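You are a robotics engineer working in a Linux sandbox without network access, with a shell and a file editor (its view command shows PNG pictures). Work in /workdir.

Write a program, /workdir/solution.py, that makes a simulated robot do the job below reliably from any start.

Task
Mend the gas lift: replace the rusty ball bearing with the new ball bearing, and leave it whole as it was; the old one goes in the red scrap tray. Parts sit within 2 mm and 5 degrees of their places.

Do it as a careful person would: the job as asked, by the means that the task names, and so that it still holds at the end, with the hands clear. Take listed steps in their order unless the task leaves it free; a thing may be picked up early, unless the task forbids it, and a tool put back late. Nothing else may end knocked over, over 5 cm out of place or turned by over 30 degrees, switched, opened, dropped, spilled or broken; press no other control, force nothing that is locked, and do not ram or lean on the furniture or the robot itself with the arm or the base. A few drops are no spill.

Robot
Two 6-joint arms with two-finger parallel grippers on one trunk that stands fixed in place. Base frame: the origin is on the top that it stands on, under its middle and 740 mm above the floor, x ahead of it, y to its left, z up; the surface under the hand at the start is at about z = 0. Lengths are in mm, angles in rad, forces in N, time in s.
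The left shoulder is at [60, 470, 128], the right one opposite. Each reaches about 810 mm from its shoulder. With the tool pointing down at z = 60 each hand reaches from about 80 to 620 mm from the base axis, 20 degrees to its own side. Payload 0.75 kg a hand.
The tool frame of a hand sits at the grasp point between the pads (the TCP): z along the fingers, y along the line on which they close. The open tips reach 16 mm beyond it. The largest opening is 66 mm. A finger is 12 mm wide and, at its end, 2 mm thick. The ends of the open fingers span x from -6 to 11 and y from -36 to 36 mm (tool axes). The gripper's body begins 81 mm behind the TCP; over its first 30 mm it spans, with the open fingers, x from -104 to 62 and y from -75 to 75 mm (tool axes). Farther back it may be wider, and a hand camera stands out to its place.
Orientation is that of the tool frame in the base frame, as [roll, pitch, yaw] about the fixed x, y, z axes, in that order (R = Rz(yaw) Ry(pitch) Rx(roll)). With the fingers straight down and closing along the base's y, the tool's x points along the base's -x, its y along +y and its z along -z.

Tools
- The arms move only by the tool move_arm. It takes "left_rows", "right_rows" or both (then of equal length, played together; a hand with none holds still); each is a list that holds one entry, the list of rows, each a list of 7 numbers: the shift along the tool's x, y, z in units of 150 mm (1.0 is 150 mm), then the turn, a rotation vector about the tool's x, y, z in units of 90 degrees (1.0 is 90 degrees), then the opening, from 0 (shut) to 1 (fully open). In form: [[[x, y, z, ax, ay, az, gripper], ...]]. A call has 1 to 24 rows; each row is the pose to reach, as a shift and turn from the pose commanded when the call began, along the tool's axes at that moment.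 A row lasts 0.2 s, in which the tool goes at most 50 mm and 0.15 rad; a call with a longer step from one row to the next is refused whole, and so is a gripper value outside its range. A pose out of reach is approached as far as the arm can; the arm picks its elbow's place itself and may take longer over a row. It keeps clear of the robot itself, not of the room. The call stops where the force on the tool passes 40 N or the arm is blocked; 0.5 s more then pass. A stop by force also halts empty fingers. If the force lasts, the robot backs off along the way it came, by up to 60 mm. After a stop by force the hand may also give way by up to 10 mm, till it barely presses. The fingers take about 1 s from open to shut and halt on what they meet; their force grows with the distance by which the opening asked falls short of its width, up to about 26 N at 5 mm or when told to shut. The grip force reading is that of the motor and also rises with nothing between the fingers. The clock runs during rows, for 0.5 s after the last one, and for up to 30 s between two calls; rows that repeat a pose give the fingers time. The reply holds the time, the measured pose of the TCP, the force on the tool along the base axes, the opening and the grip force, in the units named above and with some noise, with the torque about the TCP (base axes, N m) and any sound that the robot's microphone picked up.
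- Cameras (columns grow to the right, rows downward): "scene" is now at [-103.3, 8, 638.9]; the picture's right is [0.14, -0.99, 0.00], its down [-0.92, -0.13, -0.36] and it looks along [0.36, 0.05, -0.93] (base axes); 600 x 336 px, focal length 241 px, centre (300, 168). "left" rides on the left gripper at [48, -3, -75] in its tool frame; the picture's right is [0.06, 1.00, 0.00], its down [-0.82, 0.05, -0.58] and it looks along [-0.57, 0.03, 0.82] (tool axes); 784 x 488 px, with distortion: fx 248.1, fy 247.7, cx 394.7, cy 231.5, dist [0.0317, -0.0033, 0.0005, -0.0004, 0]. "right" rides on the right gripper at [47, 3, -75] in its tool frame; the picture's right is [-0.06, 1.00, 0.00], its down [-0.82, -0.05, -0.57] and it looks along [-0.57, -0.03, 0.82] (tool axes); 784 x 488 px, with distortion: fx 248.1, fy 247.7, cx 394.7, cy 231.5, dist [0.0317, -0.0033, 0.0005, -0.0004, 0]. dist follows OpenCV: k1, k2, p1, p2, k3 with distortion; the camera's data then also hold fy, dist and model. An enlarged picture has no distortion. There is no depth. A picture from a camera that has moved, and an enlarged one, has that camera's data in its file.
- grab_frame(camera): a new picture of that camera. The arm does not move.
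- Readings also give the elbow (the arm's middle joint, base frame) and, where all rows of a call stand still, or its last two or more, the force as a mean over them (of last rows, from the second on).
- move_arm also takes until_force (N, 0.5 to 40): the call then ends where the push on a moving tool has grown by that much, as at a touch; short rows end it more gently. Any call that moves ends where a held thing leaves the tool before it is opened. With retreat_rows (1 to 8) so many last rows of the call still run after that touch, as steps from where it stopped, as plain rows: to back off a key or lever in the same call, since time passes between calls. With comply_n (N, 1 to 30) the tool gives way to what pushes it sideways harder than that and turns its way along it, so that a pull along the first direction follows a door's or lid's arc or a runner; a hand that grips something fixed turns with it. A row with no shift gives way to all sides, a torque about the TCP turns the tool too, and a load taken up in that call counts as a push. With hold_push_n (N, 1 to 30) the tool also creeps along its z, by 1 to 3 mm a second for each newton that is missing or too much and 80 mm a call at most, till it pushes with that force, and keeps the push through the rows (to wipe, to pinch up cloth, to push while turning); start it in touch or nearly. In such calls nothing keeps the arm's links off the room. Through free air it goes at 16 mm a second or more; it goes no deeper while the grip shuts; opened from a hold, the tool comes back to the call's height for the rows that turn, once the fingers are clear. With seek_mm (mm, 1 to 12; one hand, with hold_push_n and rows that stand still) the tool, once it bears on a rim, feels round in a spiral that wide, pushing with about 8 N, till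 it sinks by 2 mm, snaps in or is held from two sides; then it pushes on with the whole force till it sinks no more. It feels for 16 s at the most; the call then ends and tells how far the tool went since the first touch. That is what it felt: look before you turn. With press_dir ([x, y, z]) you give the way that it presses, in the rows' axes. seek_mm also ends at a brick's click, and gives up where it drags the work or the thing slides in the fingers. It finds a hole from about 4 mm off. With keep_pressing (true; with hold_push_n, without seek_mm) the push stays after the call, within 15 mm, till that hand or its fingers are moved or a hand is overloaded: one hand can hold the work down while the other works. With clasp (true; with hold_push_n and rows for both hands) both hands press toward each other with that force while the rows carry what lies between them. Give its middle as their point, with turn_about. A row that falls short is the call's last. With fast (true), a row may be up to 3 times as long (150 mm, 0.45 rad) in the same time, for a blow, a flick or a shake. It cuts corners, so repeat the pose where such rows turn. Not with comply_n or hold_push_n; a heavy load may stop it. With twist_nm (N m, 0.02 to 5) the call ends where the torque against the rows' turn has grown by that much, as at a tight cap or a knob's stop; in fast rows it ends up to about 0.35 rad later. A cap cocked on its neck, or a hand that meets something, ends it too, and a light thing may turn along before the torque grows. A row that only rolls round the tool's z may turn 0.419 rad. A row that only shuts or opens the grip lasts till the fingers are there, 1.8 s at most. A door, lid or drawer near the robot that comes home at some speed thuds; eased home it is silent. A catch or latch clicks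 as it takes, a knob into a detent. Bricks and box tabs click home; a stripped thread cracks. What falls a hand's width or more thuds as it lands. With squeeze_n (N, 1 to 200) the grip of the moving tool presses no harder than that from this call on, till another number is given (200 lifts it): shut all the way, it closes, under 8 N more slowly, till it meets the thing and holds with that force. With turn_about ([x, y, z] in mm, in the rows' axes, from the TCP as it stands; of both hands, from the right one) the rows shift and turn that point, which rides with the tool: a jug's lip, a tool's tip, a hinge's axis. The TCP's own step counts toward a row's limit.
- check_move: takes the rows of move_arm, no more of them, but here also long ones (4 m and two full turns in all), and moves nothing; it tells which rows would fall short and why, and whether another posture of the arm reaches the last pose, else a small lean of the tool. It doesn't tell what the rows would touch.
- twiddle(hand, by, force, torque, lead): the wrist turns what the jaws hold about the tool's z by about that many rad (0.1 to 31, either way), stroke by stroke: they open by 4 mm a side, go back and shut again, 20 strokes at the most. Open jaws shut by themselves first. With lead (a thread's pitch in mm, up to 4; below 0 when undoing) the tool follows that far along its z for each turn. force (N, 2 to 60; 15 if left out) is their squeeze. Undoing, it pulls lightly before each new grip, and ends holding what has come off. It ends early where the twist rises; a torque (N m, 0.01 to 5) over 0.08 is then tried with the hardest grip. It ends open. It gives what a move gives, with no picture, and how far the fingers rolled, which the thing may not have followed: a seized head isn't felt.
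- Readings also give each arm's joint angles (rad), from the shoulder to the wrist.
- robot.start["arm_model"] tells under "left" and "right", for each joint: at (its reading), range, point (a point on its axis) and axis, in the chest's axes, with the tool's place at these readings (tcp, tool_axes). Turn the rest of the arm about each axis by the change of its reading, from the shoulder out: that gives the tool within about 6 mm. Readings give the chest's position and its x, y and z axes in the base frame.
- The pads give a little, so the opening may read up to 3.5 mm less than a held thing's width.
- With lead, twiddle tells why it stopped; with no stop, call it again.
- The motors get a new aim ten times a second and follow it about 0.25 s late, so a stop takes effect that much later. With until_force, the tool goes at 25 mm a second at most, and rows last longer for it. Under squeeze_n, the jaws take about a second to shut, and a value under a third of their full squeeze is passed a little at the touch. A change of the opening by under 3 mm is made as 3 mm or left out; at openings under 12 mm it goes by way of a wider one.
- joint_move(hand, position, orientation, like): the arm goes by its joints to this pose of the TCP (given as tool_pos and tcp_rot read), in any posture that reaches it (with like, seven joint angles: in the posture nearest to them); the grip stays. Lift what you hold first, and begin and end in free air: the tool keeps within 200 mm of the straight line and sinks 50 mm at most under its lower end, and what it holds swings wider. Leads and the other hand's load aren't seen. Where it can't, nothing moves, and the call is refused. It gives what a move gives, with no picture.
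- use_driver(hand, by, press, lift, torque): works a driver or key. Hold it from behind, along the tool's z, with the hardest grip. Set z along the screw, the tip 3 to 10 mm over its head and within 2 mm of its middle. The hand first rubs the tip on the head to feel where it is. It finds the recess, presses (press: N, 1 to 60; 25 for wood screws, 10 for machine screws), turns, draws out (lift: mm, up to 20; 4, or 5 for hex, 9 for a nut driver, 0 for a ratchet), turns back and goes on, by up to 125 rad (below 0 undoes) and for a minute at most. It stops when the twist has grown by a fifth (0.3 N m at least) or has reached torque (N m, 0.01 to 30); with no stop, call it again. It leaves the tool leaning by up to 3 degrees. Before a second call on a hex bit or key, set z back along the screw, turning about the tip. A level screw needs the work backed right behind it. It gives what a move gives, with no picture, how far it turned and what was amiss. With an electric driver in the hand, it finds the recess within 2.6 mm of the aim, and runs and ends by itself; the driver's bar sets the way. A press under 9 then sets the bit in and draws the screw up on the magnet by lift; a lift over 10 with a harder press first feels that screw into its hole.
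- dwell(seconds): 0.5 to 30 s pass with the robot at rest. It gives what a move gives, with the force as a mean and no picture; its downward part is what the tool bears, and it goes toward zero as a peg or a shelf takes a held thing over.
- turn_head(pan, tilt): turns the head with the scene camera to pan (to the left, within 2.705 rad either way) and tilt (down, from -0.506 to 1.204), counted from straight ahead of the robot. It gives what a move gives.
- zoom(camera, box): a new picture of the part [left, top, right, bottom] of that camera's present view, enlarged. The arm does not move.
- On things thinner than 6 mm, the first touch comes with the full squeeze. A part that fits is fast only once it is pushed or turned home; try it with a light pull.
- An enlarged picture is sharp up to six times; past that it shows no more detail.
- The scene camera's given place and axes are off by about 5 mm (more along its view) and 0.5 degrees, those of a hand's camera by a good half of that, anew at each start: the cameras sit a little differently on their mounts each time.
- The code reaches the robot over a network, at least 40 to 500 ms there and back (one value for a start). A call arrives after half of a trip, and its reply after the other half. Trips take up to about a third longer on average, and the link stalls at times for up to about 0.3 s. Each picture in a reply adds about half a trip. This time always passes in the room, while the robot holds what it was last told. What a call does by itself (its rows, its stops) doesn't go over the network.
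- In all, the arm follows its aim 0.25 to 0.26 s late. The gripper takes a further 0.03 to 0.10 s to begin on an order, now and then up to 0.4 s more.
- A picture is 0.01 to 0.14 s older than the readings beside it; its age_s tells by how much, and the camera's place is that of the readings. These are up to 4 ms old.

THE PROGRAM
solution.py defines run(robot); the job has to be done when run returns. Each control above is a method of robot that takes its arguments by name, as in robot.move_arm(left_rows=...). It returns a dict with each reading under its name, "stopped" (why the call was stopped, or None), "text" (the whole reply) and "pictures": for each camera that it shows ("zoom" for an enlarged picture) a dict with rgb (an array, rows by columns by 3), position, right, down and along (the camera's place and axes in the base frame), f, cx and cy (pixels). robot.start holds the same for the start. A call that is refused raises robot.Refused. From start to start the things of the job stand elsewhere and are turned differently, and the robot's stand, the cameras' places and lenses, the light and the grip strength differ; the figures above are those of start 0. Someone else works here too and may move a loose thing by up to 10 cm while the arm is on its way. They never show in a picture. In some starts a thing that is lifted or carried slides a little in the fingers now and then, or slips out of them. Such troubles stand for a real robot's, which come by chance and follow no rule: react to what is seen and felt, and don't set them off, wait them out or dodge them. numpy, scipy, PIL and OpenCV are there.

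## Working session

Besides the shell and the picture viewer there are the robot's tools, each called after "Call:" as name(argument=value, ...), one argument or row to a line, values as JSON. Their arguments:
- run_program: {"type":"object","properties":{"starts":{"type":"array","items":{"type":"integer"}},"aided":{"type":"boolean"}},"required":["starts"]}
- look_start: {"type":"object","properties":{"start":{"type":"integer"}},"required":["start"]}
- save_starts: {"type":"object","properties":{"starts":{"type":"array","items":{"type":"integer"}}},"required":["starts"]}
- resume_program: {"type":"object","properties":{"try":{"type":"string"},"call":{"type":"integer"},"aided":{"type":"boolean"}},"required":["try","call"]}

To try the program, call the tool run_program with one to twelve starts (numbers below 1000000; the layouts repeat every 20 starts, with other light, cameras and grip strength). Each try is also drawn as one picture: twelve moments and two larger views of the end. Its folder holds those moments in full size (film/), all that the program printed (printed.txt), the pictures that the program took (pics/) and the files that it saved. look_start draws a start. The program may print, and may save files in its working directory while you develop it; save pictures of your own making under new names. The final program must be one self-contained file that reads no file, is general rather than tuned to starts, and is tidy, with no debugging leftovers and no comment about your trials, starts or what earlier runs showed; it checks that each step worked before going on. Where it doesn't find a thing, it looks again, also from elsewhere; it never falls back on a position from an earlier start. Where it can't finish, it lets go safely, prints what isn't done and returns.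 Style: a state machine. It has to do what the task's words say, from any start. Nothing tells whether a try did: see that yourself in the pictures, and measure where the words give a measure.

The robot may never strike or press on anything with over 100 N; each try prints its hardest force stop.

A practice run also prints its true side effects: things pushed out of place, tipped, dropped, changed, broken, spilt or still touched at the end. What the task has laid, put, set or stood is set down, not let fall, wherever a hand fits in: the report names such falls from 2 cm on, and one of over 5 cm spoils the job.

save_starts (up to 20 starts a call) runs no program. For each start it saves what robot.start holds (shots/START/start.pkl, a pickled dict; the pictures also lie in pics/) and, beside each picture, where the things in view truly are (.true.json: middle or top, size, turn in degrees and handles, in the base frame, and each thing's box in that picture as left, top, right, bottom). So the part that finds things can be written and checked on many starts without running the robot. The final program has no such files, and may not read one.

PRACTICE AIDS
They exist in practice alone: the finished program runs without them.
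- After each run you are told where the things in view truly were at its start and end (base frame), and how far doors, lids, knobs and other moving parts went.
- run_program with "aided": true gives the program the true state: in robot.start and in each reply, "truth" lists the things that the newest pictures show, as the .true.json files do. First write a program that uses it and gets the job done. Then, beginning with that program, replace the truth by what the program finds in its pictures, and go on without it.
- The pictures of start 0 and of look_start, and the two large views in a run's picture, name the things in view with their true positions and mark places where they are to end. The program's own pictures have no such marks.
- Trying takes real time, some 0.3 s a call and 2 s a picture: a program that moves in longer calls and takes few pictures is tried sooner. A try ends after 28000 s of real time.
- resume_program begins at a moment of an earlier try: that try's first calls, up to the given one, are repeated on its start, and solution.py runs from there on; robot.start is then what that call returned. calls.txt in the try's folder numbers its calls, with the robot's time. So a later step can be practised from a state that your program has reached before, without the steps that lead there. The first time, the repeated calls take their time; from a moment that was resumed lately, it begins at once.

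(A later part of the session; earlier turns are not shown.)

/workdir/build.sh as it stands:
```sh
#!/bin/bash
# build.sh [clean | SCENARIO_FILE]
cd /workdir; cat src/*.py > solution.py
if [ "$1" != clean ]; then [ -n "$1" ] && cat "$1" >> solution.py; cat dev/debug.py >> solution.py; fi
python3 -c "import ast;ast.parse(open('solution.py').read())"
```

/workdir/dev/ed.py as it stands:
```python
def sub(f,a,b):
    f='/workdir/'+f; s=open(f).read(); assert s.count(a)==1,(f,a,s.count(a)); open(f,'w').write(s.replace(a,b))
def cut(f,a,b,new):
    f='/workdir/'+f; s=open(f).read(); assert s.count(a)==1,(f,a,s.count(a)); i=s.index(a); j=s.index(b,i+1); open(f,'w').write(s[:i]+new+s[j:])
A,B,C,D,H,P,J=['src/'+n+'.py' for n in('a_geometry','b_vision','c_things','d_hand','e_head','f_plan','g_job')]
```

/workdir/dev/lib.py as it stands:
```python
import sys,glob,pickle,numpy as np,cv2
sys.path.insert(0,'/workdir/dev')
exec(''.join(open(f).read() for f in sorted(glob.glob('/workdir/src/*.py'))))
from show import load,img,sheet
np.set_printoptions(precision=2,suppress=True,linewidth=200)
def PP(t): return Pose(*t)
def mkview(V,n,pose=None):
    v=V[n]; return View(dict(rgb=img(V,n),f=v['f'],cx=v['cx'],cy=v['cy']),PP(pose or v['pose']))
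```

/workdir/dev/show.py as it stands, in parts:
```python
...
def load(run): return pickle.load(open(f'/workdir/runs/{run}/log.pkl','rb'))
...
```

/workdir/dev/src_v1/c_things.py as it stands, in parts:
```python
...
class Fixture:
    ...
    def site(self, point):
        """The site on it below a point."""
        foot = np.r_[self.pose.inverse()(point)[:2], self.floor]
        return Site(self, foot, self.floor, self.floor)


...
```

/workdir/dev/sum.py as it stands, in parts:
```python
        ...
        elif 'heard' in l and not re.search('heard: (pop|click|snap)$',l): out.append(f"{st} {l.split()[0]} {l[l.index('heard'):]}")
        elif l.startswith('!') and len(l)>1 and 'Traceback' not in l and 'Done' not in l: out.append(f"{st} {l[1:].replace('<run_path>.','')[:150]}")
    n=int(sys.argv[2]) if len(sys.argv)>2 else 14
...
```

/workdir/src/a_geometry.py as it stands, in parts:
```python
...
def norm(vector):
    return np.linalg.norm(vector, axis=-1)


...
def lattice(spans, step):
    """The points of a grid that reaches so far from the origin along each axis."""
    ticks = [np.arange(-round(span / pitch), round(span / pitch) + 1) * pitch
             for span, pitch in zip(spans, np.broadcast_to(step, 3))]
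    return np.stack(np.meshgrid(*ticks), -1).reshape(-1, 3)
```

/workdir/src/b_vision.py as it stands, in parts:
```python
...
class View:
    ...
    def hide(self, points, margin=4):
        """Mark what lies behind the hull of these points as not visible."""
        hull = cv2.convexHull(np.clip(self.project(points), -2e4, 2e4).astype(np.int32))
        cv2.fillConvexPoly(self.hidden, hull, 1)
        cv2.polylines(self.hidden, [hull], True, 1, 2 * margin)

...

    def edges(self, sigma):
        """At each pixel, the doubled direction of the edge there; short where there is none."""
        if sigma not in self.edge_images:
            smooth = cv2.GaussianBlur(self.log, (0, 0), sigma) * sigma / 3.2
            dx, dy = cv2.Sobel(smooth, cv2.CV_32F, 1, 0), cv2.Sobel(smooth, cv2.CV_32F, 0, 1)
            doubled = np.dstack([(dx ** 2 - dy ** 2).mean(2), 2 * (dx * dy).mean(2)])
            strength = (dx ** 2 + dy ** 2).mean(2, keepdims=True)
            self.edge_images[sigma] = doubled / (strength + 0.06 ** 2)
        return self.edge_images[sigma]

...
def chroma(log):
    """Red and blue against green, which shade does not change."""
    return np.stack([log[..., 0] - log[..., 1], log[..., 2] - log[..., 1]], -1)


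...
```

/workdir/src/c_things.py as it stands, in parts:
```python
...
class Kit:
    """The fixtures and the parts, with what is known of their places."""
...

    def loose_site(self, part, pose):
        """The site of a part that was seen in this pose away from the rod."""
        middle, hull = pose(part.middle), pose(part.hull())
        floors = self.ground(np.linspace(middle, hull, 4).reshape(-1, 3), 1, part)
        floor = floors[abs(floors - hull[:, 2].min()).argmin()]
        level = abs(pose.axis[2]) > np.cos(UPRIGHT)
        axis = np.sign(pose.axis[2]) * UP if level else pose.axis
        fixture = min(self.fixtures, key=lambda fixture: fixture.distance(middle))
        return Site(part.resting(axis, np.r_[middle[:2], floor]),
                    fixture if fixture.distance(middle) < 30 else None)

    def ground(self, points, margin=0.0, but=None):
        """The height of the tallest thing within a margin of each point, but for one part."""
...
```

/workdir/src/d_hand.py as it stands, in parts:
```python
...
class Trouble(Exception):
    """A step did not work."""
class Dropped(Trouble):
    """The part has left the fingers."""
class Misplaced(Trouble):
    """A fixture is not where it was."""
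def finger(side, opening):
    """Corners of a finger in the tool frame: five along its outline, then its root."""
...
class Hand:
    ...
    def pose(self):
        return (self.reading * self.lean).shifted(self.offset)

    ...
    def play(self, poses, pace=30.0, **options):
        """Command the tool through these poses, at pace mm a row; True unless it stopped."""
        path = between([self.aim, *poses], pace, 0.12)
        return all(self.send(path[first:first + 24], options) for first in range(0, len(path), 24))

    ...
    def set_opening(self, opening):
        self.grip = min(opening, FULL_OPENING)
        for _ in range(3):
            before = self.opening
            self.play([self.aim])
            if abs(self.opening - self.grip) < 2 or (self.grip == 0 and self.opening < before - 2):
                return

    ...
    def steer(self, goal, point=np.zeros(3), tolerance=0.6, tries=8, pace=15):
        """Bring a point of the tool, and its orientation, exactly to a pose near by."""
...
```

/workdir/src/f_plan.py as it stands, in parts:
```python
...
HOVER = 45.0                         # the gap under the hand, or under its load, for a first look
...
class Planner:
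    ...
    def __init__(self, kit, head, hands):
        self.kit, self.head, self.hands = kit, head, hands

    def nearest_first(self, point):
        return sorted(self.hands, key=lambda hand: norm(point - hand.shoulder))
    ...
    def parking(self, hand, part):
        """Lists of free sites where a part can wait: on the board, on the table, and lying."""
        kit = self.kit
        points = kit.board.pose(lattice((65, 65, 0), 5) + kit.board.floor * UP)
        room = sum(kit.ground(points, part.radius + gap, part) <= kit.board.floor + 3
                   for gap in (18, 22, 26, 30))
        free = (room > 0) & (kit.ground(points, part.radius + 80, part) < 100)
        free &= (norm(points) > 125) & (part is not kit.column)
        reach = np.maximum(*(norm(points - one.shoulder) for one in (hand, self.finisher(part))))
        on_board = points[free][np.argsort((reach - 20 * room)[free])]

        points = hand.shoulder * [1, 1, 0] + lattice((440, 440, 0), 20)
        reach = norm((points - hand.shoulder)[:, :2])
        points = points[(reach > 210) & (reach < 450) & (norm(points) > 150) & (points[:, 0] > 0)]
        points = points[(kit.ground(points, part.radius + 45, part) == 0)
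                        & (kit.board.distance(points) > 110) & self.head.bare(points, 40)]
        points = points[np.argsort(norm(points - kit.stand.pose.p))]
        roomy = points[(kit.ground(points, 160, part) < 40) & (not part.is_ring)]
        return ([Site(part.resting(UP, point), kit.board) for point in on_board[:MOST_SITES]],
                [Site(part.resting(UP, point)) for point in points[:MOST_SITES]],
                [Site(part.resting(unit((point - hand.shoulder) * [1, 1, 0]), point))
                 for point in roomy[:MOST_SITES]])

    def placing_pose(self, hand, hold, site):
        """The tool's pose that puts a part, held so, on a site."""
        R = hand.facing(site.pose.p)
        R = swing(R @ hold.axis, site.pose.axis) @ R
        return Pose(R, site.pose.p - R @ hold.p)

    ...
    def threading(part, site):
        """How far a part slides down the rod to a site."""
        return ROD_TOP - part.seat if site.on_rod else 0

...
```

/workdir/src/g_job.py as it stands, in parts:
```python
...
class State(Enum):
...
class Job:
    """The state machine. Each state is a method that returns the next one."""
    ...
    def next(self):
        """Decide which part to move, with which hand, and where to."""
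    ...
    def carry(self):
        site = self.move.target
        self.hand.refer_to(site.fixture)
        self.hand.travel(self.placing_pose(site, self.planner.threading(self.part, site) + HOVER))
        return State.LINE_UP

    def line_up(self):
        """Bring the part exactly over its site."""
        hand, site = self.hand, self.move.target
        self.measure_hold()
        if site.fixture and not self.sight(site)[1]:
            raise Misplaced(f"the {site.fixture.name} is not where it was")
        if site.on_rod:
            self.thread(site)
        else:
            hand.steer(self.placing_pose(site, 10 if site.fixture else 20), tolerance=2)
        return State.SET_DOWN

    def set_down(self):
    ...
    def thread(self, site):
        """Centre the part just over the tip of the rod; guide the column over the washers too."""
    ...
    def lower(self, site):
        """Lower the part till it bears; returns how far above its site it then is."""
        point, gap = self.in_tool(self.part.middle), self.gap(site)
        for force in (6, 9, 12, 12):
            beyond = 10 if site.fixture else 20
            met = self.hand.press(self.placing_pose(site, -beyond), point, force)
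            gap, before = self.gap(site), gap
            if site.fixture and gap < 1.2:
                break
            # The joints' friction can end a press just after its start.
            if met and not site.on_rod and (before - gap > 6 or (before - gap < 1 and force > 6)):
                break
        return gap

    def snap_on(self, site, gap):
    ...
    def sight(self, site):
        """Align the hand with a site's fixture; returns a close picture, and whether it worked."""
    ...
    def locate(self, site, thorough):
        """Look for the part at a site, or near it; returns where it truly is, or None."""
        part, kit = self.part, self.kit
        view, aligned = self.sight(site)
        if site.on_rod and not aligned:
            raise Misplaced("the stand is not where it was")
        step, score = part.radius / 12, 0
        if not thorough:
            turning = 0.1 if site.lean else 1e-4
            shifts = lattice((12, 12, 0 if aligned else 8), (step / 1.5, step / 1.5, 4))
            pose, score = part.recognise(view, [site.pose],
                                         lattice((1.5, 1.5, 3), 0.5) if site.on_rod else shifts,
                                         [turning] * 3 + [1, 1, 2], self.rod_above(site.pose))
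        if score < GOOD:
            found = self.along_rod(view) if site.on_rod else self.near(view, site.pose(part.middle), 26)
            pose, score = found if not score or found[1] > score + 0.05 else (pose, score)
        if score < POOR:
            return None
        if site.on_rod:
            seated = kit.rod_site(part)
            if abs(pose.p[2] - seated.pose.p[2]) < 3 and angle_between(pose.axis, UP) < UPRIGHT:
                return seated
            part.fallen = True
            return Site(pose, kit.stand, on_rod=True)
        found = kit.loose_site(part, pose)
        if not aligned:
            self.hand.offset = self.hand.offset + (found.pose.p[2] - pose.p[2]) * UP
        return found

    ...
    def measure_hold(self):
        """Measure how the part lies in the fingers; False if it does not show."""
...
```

Call:
run_program(
  starts=[0,7,8,10,11,12,14,15],
)

```text
start 0: the program ran to its end; ended at 491 s after 444 calls; force stops 0; side effects: none; picture: runs/021_start0/film.png
truly, at the start (base frame, mm): gas lift stand middle [18.0, -153.0, 79.0], turned -79.0 degrees; new ball bearing middle [98.0, 134.0, 27.0], turned -90.0 degrees; lift column middle [18.0, -153.0, 88.0], turned -79.0 degrees; brass end washer middle [18.0, -153.0, 143.0], turned -79.0 degrees; retaining cap middle [18.0, -153.0, 156.0], turned -79.0 degrees; scrap tray top [127.0, 281.0, 4.0], turned -87.0 degrees; red scrap tray middle [127.0, 281.0, 18.0], turned -87.0 degrees
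truly, at the end (base frame, mm): gas lift stand middle [18.0, -153.0, 79.0], turned -79.0 degrees; lift column middle [19.0, -154.0, 88.0], turned -83.0 degrees; brass end washer middle [19.0, -154.0, 143.0], turned -81.0 degrees; retaining cap middle [18.0, -153.0, 156.0], turned -82.0 degrees; rusty ball bearing middle [125.0, 283.0, 9.0], turned -72.0 degrees; scrap tray top [127.0, 281.0, 4.0], turned -87.0 degrees; red scrap tray middle [127.0, 281.0, 18.0], turned -87.0 degrees
Done: the new bearing is in, the gas lift is whole, the rusty one is in the tray. real 628 s

start 7: the program ran to its end; ended at 438 s after 402 calls; force stops 0; side effects: none; picture: runs/021_start7/film.png
truly, at the start (base frame, mm): gas lift stand middle [73.0, -264.0, 79.0], turned -102.0 degrees; new ball bearing middle [109.0, 67.0, 27.0], turned -94.0 degrees; lift column middle [73.0, -264.0, 88.0], turned -102.0 degrees; brass end washer middle [73.0, -264.0, 143.0], turned -102.0 degrees; retaining cap middle [73.0, -264.0, 156.0], turned -102.0 degrees; scrap tray top [136.0, 223.0, 4.0], turned -89.0 degrees; red scrap tray middle [136.0, 223.0, 18.0], turned -89.0 degrees
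truly, at the end (base frame, mm): gas lift stand middle [73.0, -264.0, 79.0], turned -102.0 degrees; lift column middle [73.0, -264.0, 88.0], turned -99.0 degrees; brass end washer middle [73.0, -265.0, 143.0], turned -101.0 degrees; retaining cap middle [73.0, -264.0, 156.0], turned -101.0 degrees; rusty ball bearing middle [135.0, 225.0, 9.0], turned -103.0 degrees; scrap tray top [136.0, 222.0, 4.0], turned -89.0 degrees; red scrap tray middle [136.0, 222.0, 18.0], turned -89.0 degrees
Done: the new bearing is in, the gas lift is whole, the rusty one is in the tray. real 563 s

start 8: the program ran to its end; ended at 413 s after 418 calls; force stops 0; side effects: none; picture: runs/021_start8/film.png
truly, at the start (base frame, mm): gas lift stand middle [151.0, -248.0, 79.0], turned -68.0 degrees; new ball bearing middle [100.0, 15.0, 27.0], turned -90.0 degrees; lift column middle [151.0, -248.0, 88.0], turned -68.0 degrees; brass end washer middle [151.0, -248.0, 143.0], turned -68.0 degrees; retaining cap middle [151.0, -248.0, 156.0], turned -68.0 degrees; scrap tray top [123.0, 168.0, 4.0], turned -77.0 degrees
truly, at the end (base frame, mm): gas lift stand middle [151.0, -248.0, 79.0], turned -68.0 degrees; lift column middle [152.0, -248.0, 88.0], turned -69.0 degrees; brass end washer middle [152.0, -248.0, 143.0], turned -68.0 degrees; retaining cap middle [151.0, -248.0, 156.0], turned -68.0 degrees; rusty ball bearing middle [130.0, 167.0, 9.0], turned -77.0 degrees; scrap tray top [129.0, 169.0, 4.0], turned -77.0 degrees
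Done: the new bearing is in, the gas lift is whole, the rusty one is in the tray. real 555 s

start 10: the program ran to its end; ended at 532 s after 478 calls; force stops 0; side effects: none; picture: runs/021_start10/film.png
truly, at the start (base frame, mm): gas lift stand middle [124.0, -214.0, 79.0], turned -54.0 degrees; new ball bearing middle [143.0, 125.0, 27.0], turned -88.0 degrees; lift column middle [124.0, -214.0, 88.0], turned -54.0 degrees; brass end washer middle [124.0, -214.0, 143.0], turned -54.0 degrees; retaining cap middle [124.0, -214.0, 156.0], turned -54.0 degrees; scrap tray top [167.0, 276.0, 4.0], turned -93.0 degrees; red scrap tray middle [167.0, 276.0, 18.0], turned -93.0 degrees
truly, at the end (base frame, mm): gas lift stand middle [124.0, -214.0, 79.0], turned -54.0 degrees; lift column middle [124.0, -213.0, 88.0], turned -52.0 degrees; brass end washer middle [124.0, -214.0, 143.0], turned -51.0 degrees; retaining cap middle [124.0, -214.0, 156.0], turned -53.0 degrees; rusty ball bearing middle [164.0, 277.0, 9.0], turned -6.0 degrees; scrap tray top [167.0, 276.0, 4.0], turned -93.0 degrees; red scrap tray middle [167.0, 276.0, 18.0], turned -93.0 degrees
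Done: the new bearing is in, the gas lift is whole, the rusty one is in the tray. real 652 s

start 11: the program ran to its end; ended at 430 s after 411 calls; force stops 0; side effects: none; picture: runs/021_start11/film.png
truly, at the start (base frame, mm): gas lift stand middle [211.0, -219.0, 79.0], turned -93.0 degrees; new ball bearing middle [145.0, 36.0, 27.0], turned -86.0 degrees; lift column middle [211.0, -219.0, 88.0], turned -93.0 degrees; brass end washer middle [211.0, -219.0, 143.0], turned -93.0 degrees; retaining cap middle [211.0, -219.0, 156.0], turned -93.0 degrees; scrap tray top [194.0, 233.0, 4.0], turned -73.0 degrees; red scrap tray middle [194.0, 233.0, 18.0], turned -73.0 degrees
truly, at the end (base frame, mm): gas lift stand middle [211.0, -219.0, 79.0], turned -93.0 degrees; lift column middle [212.0, -218.0, 88.0], turned -94.0 degrees; brass end washer middle [211.0, -218.0, 143.0], turned -94.0 degrees; retaining cap middle [211.0, -219.0, 156.0], turned -93.0 degrees; rusty ball bearing middle [197.0, 234.0, 9.0], turned -71.0 degrees; scrap tray top [196.0, 235.0, 4.0], turned -72.0 degrees; red scrap tray middle [196.0, 235.0, 18.0], turned -72.0 degrees
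Done: the new bearing is in, the gas lift is whole, the rusty one is in the tray. real 589 s

start 12: the program ran to its end; ended at 442 s after 410 calls; force stops 0; side effects: none; picture: runs/021_start12/film.png
truly, at the start (base frame, mm): gas lift stand middle [169.0, -305.0, 79.0], turned -159.0 degrees; new ball bearing middle [147.0, 16.0, 27.0], turned -89.0 degrees; lift column middle [169.0, -305.0, 88.0], turned -159.0 degrees; brass end washer middle [169.0, -305.0, 143.0], turned -159.0 degrees; retaining cap middle [169.0, -305.0, 156.0], turned -159.0 degrees; scrap tray top [111.0, 166.0, 4.0], turned -93.0 degrees; gas lift leaflet middle [419.0, -76.0, 133.0], turned -94.0 degrees
truly, at the end (base frame, mm): gas lift stand middle [169.0, -305.0, 79.0], turned -159.0 degrees; lift column middle [169.0, -305.0, 88.0], turned -158.0 degrees; brass end washer middle [169.0, -305.0, 143.0], turned -157.0 degrees; retaining cap middle [169.0, -305.0, 156.0], turned -159.0 degrees; rusty ball bearing middle [111.0, 168.0, 9.0], turned -140.0 degrees; scrap tray top [111.0, 166.0, 4.0], turned -93.0 degrees
Done: the new bearing is in, the gas lift is whole, the rusty one is in the tray. real 573 s

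start 14: the program ran to its end; ended at 430 s after 426 calls; force stops 0; side effects: none; picture: runs/021_start14/film.png
truly, at the start (base frame, mm): gas lift stand middle [210.0, -229.0, 79.0], turned -115.0 degrees; new ball bearing middle [155.0, 58.0, 27.0], turned -97.0 degrees; lift column middle [210.0, -229.0, 88.0], turned -115.0 degrees; brass end washer middle [210.0, -229.0, 143.0], turned -115.0 degrees; retaining cap middle [210.0, -229.0, 156.0], turned -115.0 degrees; scrap tray top [108.0, 219.0, 4.0], turned -110.0 degrees; red scrap tray middle [108.0, 219.0, 18.0], turned -110.0 degrees
truly, at the end (base frame, mm): gas lift stand middle [210.0, -229.0, 79.0], turned -115.0 degrees; lift column middle [209.0, -229.0, 88.0], turned -118.0 degrees; brass end washer middle [209.0, -229.0, 143.0], turned -116.0 degrees; retaining cap middle [210.0, -229.0, 156.0], turned -117.0 degrees; rusty ball bearing middle [102.0, 220.0, 9.0], turned -79.0 degrees; scrap tray top [102.0, 218.0, 4.0], turned -110.0 degrees; red scrap tray middle [102.0, 218.0, 18.0], turned -110.0 degrees
Done: the new bearing is in, the gas lift is whole, the rusty one is in the tray. real 547 s

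start 15: the program ran to its end; ended at 1023 s after 744 calls; force stops 0; side effects: lift cap is still touched; picture: runs/021_start15/film.png
truly, at the start (base frame, mm): gas lift stand middle [216.0, -243.0, 79.0], turned -86.0 degrees; new ball bearing middle [200.0, 121.0, 27.0], turned -98.0 degrees; lift column middle [216.0, -243.0, 88.0], turned -86.0 degrees; brass end washer middle [216.0, -243.0, 143.0], turned -86.0 degrees; retaining cap middle [216.0, -243.0, 156.0], turned -86.0 degrees; scrap tray top [260.0, 283.0, 4.0], turned -112.0 degrees; red scrap tray middle [260.0, 283.0, 18.0], turned -112.0 degrees
truly, at the end (base frame, mm): gas lift stand middle [216.0, -243.0, 79.0], turned -86.0 degrees; lift column middle [217.0, -244.0, 88.0], turned -92.0 degrees; brass end washer middle [217.0, -244.0, 143.0], turned 41.0 degrees; retaining cap middle [216.0, -243.0, 156.0], turned -86.0 degrees; rusty ball bearing middle [259.0, 281.0, 9.0], turned -74.0 degrees; scrap tray top [260.0, 281.0, 4.0], turned -112.0 degrees; bearing board middle [245.0, 61.0, 14.0], turned -99.0 degrees; red scrap tray middle [260.0, 281.0, 18.0], turned -112.0 degrees; gas lift leaflet middle [473.0, 28.0, 133.0], turned -93.0 degrees
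Trouble in GRASP: the left hand met something
Trouble in GRASP: the left hand met something
Trouble in GRASP: the right hand met something
Trouble in APPROACH: the brass washer is not where it was
Traceback (most recent call last):
TimeoutError: dev limit real 1103 s
```

```bash
cd /workdir && cp solution.py dev/good_021.py; python3 dev/sum.py 021 26 | cut -c1-140;  f(){ grep -v 'mv check' runs/$1/log.txt | grep -m$5 -B$3 -A$4 "$2" | sed 's/  */ /g; s/<run_path>.//' | cut -c1-150; echo; }; f 021_start15 'Trouble in GRASP' 8 0 1
```

```text
## 021_start0 finish/-@441 0
## 021_start7 finish/-@399 0
## 021_start8 finish/-@415 3
  lift/retain@27 #13 P:retaining [16] 0.83 moved [-1.6 -0.13 1.32] [-0.21 0.56 -0. ]
  inspect/bright@146 #45 P:bright [48] 0.00 moved [-2.41 -7.78 -0.83] [-0. 0. 0.] col [ 0.12 -0.2 ]
  approach/rusty@190 #59 P:rusty [61] 0.06 moved [11.59 7.43 -0.02] [-0. 0. 0.]
## 021_start10 finish/-@475 2
  next/bright@150 PLAN right tilt 5 heading -45 from [ 118.54 -216.17 132. ] lean 0 to [224.46 71.49 21. ] lean 0 board cpu 0.1
  next/new@263 PLAN right tilt -10 heading -135 from [227.97 76.51 21. ] lean 0 to [ 118.54 -216.17 132. ] lean 0 stand cpu 0.3
## 021_start11 finish/-@408 2
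  line_up/column@306 miss [ 2.74 5.58 25.25] 3
  line_up/retain@388 #121 P:retaining [120] 0.82 moved [-0.12 -0.03 2.89] [-0.31 0.07 0. ]
## 021_start12 finish/-@407 1
  lift/brass@350 #107 P:brass [107] 0.81 moved [-1.5 -0.2 2. ] [ 0.11 -0.71 0. ]
## 021_start14 finish/-@423 2
  lift/rusty@198 #60 P:rusty [63] 0.76 moved [-2.41 0.17 0.01] [ 0.43 -1.8 0.02]
  line_up/new@236 #69 P:new [73] 0.78 moved [-0.1 -0.14 2.91] [-0.69 -0.74 0.03]
## 021_start15 set_down/retain@742 26
  set_down/brass@69 gap 4.6 [-0.9 -2.1]
  set_down/rusty@181 gap 6.2 [-1.37 -1.18]
  grasp/rusty@196 Trouble in GRASP: the left hand met something
  grasp/rusty@220 Trouble in GRASP: the left hand met something
  grasp/rusty@242 Trouble in GRASP: the left hand met something
  grasp/rusty@265 Trouble in GRASP: the left hand met something
  grasp/rusty@287 Trouble in GRASP: the left hand met something
  grasp/rusty@310 Trouble in GRASP: the left hand met something
  grasp/rusty@332 Trouble in GRASP: the left hand met something
  grasp/rusty@349 Trouble in GRASP: the left hand met something
  grasp/rusty@371 Trouble in GRASP: the left hand met something
  lift/rusty@406 #106 P:rusty [108] 0.79 moved [ 0.18 -0.2 -2.28] [0.02 0.86 0.02]
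  line_up/rusty@412 #107 P:rusty [109] 0.76 moved [ 0.71 0.15 -2.21] [-1.44 -1.78 -0.01]
  set_down/new@468 gap 7.6 [-0.72 0.92]
  next/new@477 PLAN right tilt -10 heading -120 from [270.62 56.03 21. ] lean 0 to [ 213.5 -248.37 132. ] lean 0 stand cpu 0.2
  grasp/new@490 Trouble in GRASP: the right hand met something
  next/new@509 PLAN right tilt -10 heading -120 from [271.01 57.14 21. ] lean 0 to [ 213.5 -248.37 132. ] lean 0 stand cpu 0.2
  lift/new@530 #127 P:new [131] 0.89 moved [ 1.7 -0.02 -4.47] [-0.5 -0.12 -0.09]
  line_up/column@615 miss [1.46 2.93 5.37] 3
  approach/brass@647 #163 P:brass [164] 0.00 moved [-1.89 -0.94 0. ] [0. 0. 0.] col [ 0.18 -0.27]
  approach/brass@647 #164 P:brass [164] 0.00 moved [-24.56 24.56 12. ] [0. 0. 0.] col [ 0.16 -0.26]
  approach/brass@647 Trouble in APPROACH: the brass washer is not where it was
  inspect/brass@652 #166 P:brass [166] 0.00 moved [-4.72 -3.78 0. ] [0. 0. 0.] col [ 0.18 -0.27]
  inspect/brass@652 #167 P:brass [166] 0.00 moved [15.11 1.89 12. ] [0. 0. 0.] col [ 0.18 -0.29]
  next/brass@666 PLAN right tilt -10 heading -120 from [281.47 53.21 17. ] lean 0 to [ 213.5 -248.37 146. ] lean 0 stand cpu 0.1
  set_down/retain@742 TimeoutError: dev limit
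 204 mv l 2 [ 0.09 -0.02 0.87] -> [285.4, 55.9, 32.9] F [-2.6, 5.7, 4.5] o 38.9 
 205 mv l 2 [ 1.49 -0.02 2.55] -> [285.5, 55.8, 32.8] F [-0.9, 2.4, 7.8] o 38.9 
 206 mv l 2 [-0.01 0.07 0.79] -> [285.5, 55.7, 32.8] F [-0.6, 2.5, 9.3] o 38.9 
 207 mv l 2 [ 0.06 -0.02 0.83] -> [285.6, 55.7, 32.8] F [-2.1, 1.7, 9.1] o 38.9 
 208 mv l 2 [0.1 0.12 0.89] -> [285.6, 55.6, 32.8] F [-2.3, 2.9, 9.2] o 38.9 
 miss [-0.27 0.54 -2.13] 8
 209 mv l 2 [-0.52 0.14 3.81] -> [285.8, 55.6, 32.5] F [-4.9, 8.6, 15.2] o 38.9 
 210 mv l 2 [3.05 0.09 0.41] -> [285.8, 55.6, 32.5] F [-1.5, 2.2, 17.1] o 38.9 
Trouble in GRASP: the left hand met something
```

```bash
cd /workdir && g(){ grep -v 'mv check' runs/$1/log.txt | awk "/^== $2/{c=1} c" | head -$3 | sed 's/  */ /g; s/<run_path>.//' | cut -c1-150; echo; }; g 021_start15 'line_up rusty' 32;  g 021_start11 'line_up column call 306' 30 | tail -19; python3 dev/show.py 3 021_start15 58 59 60 61 163 166 | head
```

```text
== line_up rusty call 177
 fit#54 P:rusty [55] share 0.84 moved [ 0.18 0.13 -0.66] [ 0.23 1.55 -0.05] at [ 4.38 -0.09 5.37] lean 173 n 1 col [ 0.39 -0.25]
 fit#55 board [56] share 0.83 moved [-0.61 -0.92 -0.33] [ 0.08 -0.02 -0.16] at [231.35 60.84 -0.33]
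 181 mv r 3 [-1.32 1.29 10.01] -> [283.1, 63.3, 41.2] F [4.5, 10.9, -1.3] o 23.5 
 miss [ 0.56 -0.78 -2.43] 8
== set_down rusty call 181
 gap 12.4 [-0.68 0.85]
 182 mv r 1 [ 4.67 0.48 15.6 ] -> [282.4, 61.2, 35.0] F [2.2, 6.0, 3.0] o 23.5 
 183 mv r 7 [ 4.99 -0.77 25.77] {'until_force': 6} -> [282.4, 61.3, 35.0] F [0.2, -0.1, 1.3] o 23.5 (right hand): the force on the tool changed by as 
 gap 6.2 [-1.37 -1.18]
 184 mv r 1 [0. 0. 0.] -> [281.4, 59.5, 36.0] F [-3.0, -9.2, -1.2] o 36.5 
 185 mv r 5 [-12.44 -0.19 -57.14] -> [284.3, 64.3, 82.9] F [-0.3, -2.0, -3.2] o 36.5 
 miss [ -2.9 -4.8 -12.9] 1
== inspect rusty call 185
 186 mv r 2 [11. -1.38 10.26] -> [281.3, 56.8, 84.9] F [-4.2, -10.7, -2.0] o 65.6 
 187 mv joint [282.42 59.04 83.3 ] [281.4, 57.4, 73.5] 
 fit#56 board [58] share 1.00 moved [ 0.04 0.19 -0.14] [-0.07 0.06 0.1 ] at [231.99 61.96 -0.14]
 fit#57 P:rusty [59] share 0.88 moved [-0.67 -1.29 4.97] [ 0. -0. 0.] at [270.87 54.76 25.97] lean 0 n 1 col [ 0.42 -0.27]
== next rusty call 189
 190 mv r 24 [ 450.77 -235.17 -264.6 ] -> [310.1, -464.7, 302.0] F [-1.1, 0.1, -3.7] o 65.6 
 191 mv r 1 [0. 0. 0.] -> [310.0, -464.6, 302.6] F [-2.3, 0.1, -2.9] o 65.6 
 PLAN left tilt -0 heading 0 from [270.87 54.76 21. ] lean 0 to [262.71 285.81 13. ] lean 0 scrap tray cpu 0.3
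== approach rusty call 193
 194 mv l 22 [ 21.28 -419.29 242.03] -> [275.7, 54.8, 79.3] F [-2.6, 6.5, -0.2] o 38.9 
 fit#58 board* [60] share 1.00 moved [10.87 8.54 -0.13] [ 0.73 1.33 -0.64] at [242.83 70.31 -0.13]
 fit#59 P:rusty [61] share 0.75 moved [ 0.9 -2.08 -0.74] [0. 0. 0.] at [271.78 52.68 20.26] lean 0 n 1 col [ 0.42 -0.27]
== grasp rusty call 196
 197 mv l 4 [ 1.2 14.81 38.7 ] -> [288.2, 58.1, 44.0] F [0.5, -1.3, 1.7] o 38.9 
 198 mv l 2 [-3.25 -3.88 -9.24] -> [286.4, 58.2, 43.5] F [0.0, -1.1, -0.4] o 38.9 
 199 mv l 2 [-0.54 -0.35 0.55] -> [285.4, 57.1, 43.7] F [-0.1, -0.1, -0.9] o 38.9 
 miss [ 0.51 -0.37 -0.39] 8
 fit#60 P:rusty [62] share 0.72 moved [-0.58 -0.6 0.56] [-0. -0. 0.] at [271.2 52.09 21.56] lean 0 n 1 col [ 0.4 -0.26]

 316 mv r 3 [ 3.98 0.61 16.8 ] -> [211.1, -211.0, 240.9] F [2.7, 4.7, -0.2] o 47.9 
 317 mv r 2 [-3.64 0.44 5.34] -> [211.7, -209.9, 237.3] F [-0.8, -0.9, -2.8] o 47.9 
 miss [0.33 0.25 0.28] 3
 318 mv r 3 [ 1.41 0.34 20. ] -> [212.5, -207.3, 233.0] F [1.0, 1.3, 19.1] o 48.1 
 319 mv r 3 [ 3.07 -0.88 17.76] -> [213.4, -205.5, 231.7] F [0.6, 2.4, 35.0] o 48.1 
 320 mv r 3 [ 3.84 0.05 14.74] -> [210.8, -212.1, 189.9] F [1.7, 4.8, 0.1] o 48.1 
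 miss [ 2.74 5.58 25.25] 3
 321 mv r 2 [-0.04 0.31 -1.31] -> [209.9, -214.3, 184.4] F [1.8, 4.5, -1.4] o 48.1 
 322 mv r 2 [ -7.04 0.9 -13.39] -> [211.1, -211.4, 190.1] F [0.3, 0.0, -6.2] o 48.1 
 323 mv r 2 [ 0.39 -0.59 -1.51] -> [211.8, -210.8, 195.1] F [1.1, 2.5, -1.8] o 48.1 
 miss [0.11 1.52 0.45] 3
 324 mv r 3 [ 1.93 0.32 27.5 ] -> [212.0, -211.2, 175.6] F [-0.5, -0.8, 0.9] o 48.1 
 325 mv r 2 [-2.56 0.9 -5.1 ] -> [212.2, -210.9, 175.4] F [-0.9, -1.8, -0.9] o 47.9 
 326 mv r 2 [-0.34 0.48 0.18] -> [212.2, -210.8, 175.3] F [-1.3, -3.3, -3.7] o 47.9 
 miss [-0.42 1.4 0.27] 3
 327 mv r 3 [ 2.68 0.78 22.89] -> [212.2, -210.1, 157.7] F [-0.9, -1.4, 1.2] o 47.9 
 328 mv r 2 [-2.63 0.1 -5.07] -> [212.2, -210.1, 157.4] F [-0.2, -2.3, -1.5] o 47.9 
 329 mv r 2 [0.04 0.16 0.28] -> [212.4, -210.2, 157.4] F [-1.5, -3.3, -1.7] o 47.9 
```

View /workdir/m.png

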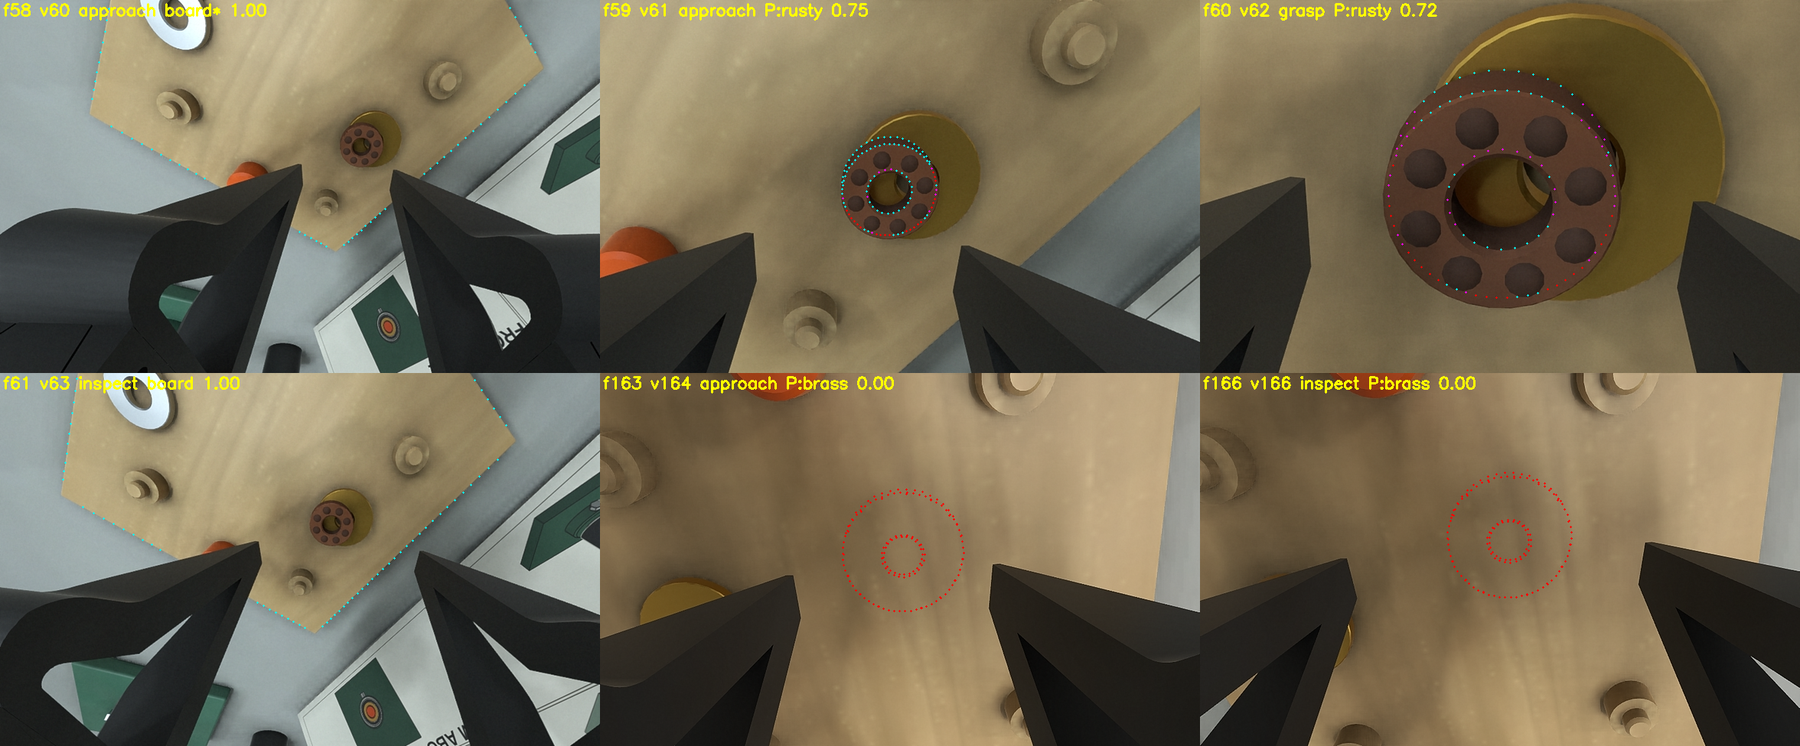

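```bash
cd /workdir/dev && cat > t.py <<'E'
from ed import *
sub(B,"    def edges(self, sigma):",'''    def is_plain(self, middle, radius):
        """Whether what shows of a level disc is all of one colour."""
        log, hidden, grid = self.plan(middle, (radius, radius), 1)
        hidden = cv2.dilate(hidden.astype(np.uint8), np.ones((5, 5))) > 0
        colours = chroma(log[~hidden & (norm(grid - middle) < radius)])
        return len(colours) < 50 or (norm(colours - np.median(colours, 0)) > 0.2).mean() < 0.08

    def edges(self, sigma):''')
sub(J,'''        hand, site = self.hand, self.move.target
        self.measure_hold()
        if site.fixture and not self.sight(site)[1]:
            raise Misplaced(f"the {site.fixture.name} is not where it was")
        if site.on_rod:
            self.thread(site)
        else:
            hand.steer(self.placing_pose(site, 10 if site.fixture else 20), tolerance=2)
        return State.SET_DOWN
''','''        part, site = self.part, self.move.target
        self.measure_hold()
        view, aligned = self.sight(site)
        if site.fixture and not aligned:
            raise Misplaced(f"the {site.fixture.name} is not where it was")
        if site.on_rod:
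            self.thread(site)
        elif part is self.kit.rusty and site.fixture is self.kit.tray or view.is_plain(
                site.pose(part.foot), part.radius + 6):
            self.hand.steer(self.placing_pose(site, 12 if site.fixture else 20), tolerance=2)
        else:
            self.planner.taken.append(site.pose.p)
            raise Trouble(f"something lies where the {part.name} was to wait")
        return State.SET_DOWN
''')
sub(J,"elif part is self.kit.rusty and site.fixture is self.kit.tray or view.is_plain(\n                site.pose(part.foot), part.radius + 6):","elif site.fixture is self.kit.tray or view.is_plain(site.pose(part.foot), part.radius + 6):")
sub(P,"        self.kit, self.head, self.hands = kit, head, hands\n","        self.kit, self.head, self.hands = kit, head, hands\n        self.taken = []   # places that turned out not to be free\n")
sub(P,"free &= (norm(points) > 125) & (part is not kit.column)","free &= (norm(points) > 125) & self.untaken(points) & (part is not kit.column)")
sub(P,"""        points = points[(kit.ground(points, part.radius + 45, part) == 0)
""","""        points = points[(kit.ground(points, part.radius + 45, part) == 0) & self.untaken(points)
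""")
sub(P,"    def placing_pose(self, hand",'''    def untaken(self, points):
        return np.all([norm((points - place)[:, :2]) > 50 for place in self.taken], 0)

    def placing_pose(self, hand''')
cut(J,"            # The joints' friction can end a press","        return gap",'''            # The joints' friction can end a press just after its start.
            confirmed = before - gap < 1 and force > 6
            if met and not site.on_rod and (confirmed or (before - gap > 6 and not site.fixture)):
                break
''')
cut(C,"    def loose_site(self","        level = abs(",'''    def loose_site(self, part, pose, exact=False):
        """The site of a part that was seen in this pose, exact in height or not, off the rod."""
        middle, hull = pose(part.middle), pose(part.hull())
        floors, lowest = self.ground(np.linspace(middle, hull, 4), 1, part).ravel(), hull[:, 2].min()
        floor = floors[abs(floors - lowest).argmin()]
        if exact and lowest > floor + 3.5:   # it lies on another part
            floor = lowest
''')
sub(J,"found = kit.loose_site(part, pose)\n        if not aligned","found = kit.loose_site(part, pose, exact=aligned and part.is_ring)\n        if not aligned")
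sub(J,"shifts = lattice((12, 12, 0 if aligned else 8), (step / 1.5, step / 1.5, 4))","shifts = lattice((12, 12, 4 if aligned else 8), (step / 1.5, step / 1.5, 4))")
E
python3 t.py; cat > t.py <<'E'
from lib import *
kit=Kit(); parts={p.name:p for p in kit.parts}
for run in (0,7,8,10,11,12,14,15):
    L,V=load(f'021_start{run}'); out=[]
    for k,l in enumerate(L):
        if l['name']!='board' or l['state']!='line_up': continue
        n=l['ov'][0][0]+1; v=V[n]; view=mkview(V,n); view.log-=v['white']; tool=PP(v['tool']); part=parts[v['held']]
        for side in(-1,1): view.hide(tool(finger(side,v['opening'])))
        view.hide((tool*PP(v['hold']))(part.hull()),6)
        nxt=next(w for w in V[n:] if part.name in w['sites']); mid=PP(nxt['sites'][part.name][0])(part.foot); r=part.radius+6
        log, hidden, grid = view.plan(mid, (r, r), 1)
        hidden = cv2.dilate(hidden.astype(np.uint8), np.ones((5, 5))) > 0
        c = chroma(log[~hidden & (norm(grid - mid) < r)])
        out.append(f"{part.name[:3]} {len(c)/3.14/r/r:.1f} {(norm(c - np.median(c, 0)) > 0.2).mean():.2f}")
    print(run,' | '.join(out))
E
python3 t.py
cat > drop.py <<'E'

def _scenario():
    import pickle,json
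    plan=json.load(open('/workdir/dev/drop.json')); carry=Job.carry; nxt=Job.next; st={}
    def setup(job):
        for k,v in plan.items():
            s=pickle.load(open(f'/workdir/shots/{int(k)%20}/start.pkl','rb'))
            if np.allclose(s['right_tool_pos'],job.robot.start['right_tool_pos'],atol=3): st['todo']=list(v)
    def c(self):
        if 'todo' not in st: setup(self)
        for item in st['todo']:
            name,share=item
            if self.part.name.startswith(name):
                st['todo'].remove(item); h=self.hand; site=self.move.target
                route=h.route(h.aim,self.placing_pose(site,self.planner.threading(self.part,site)+HOVER))
                h.play(route[:max(1,int(share*len(route)))],pace=35); print('INJECT',name,h.pose.p)
                held,h.held=h.held,None; h.set_opening(h.opening+10); h.set_opening(0); h.held=held
                raise Dropped('injected')
        return carry(self)
    def n(self):
        if st.get('todo')==[] and all(p.site and not p.fallen for p in self.kit.parts): print('RECOVERED'); return State.END
        return nxt(self)
    Job.carry=c; Job.next=n
E
echo '{"0":[["ret",0.3],["bra",0.3]],"1":[["ret",0.55],["bra",0.5]],"2":[["ret",0.8],["bra",0.15]],"3":[["bra",0.8],["col",0.5]],"4":[["col",0.9],["bri",0.4]],"5":[["bra",0.4],["bri",0.6],["rus",0.4]]}' > drop.json; cd ..; ./build.sh dev/drop.py
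```

```text
0 ret 0.4 0.00 | bra 0.0 0.00 | bri 0.3 0.00 | rus 0.4 0.00
7 ret 0.5 0.00 | bra 0.1 0.00 | bri 0.2 0.00 | rus 0.4 0.00
8 ret 0.6 0.00 | bra 0.1 0.00 | bri 0.6 0.00 | rus 0.2 0.00
10 ret 0.5 0.00 | bra 0.1 0.00 | bri 0.2 0.00 | rus 0.5 0.00 | new 0.4 0.00
11 ret 0.4 0.00 | bra 0.1 0.00 | bri 0.2 0.00 | rus 0.3 0.00
12 ret 0.4 0.00 | bra 0.1 0.00 | bri 0.2 0.00 | rus 0.3 0.00
14 ret 0.3 0.00 | bra 0.1 0.00 | bri 0.2 0.00 | rus 0.3 0.00
15 ret 0.3 0.00 | bra 0.1 0.00 | bri 0.2 0.00 | rus 0.4 0.38 | new 0.4 0.23
```

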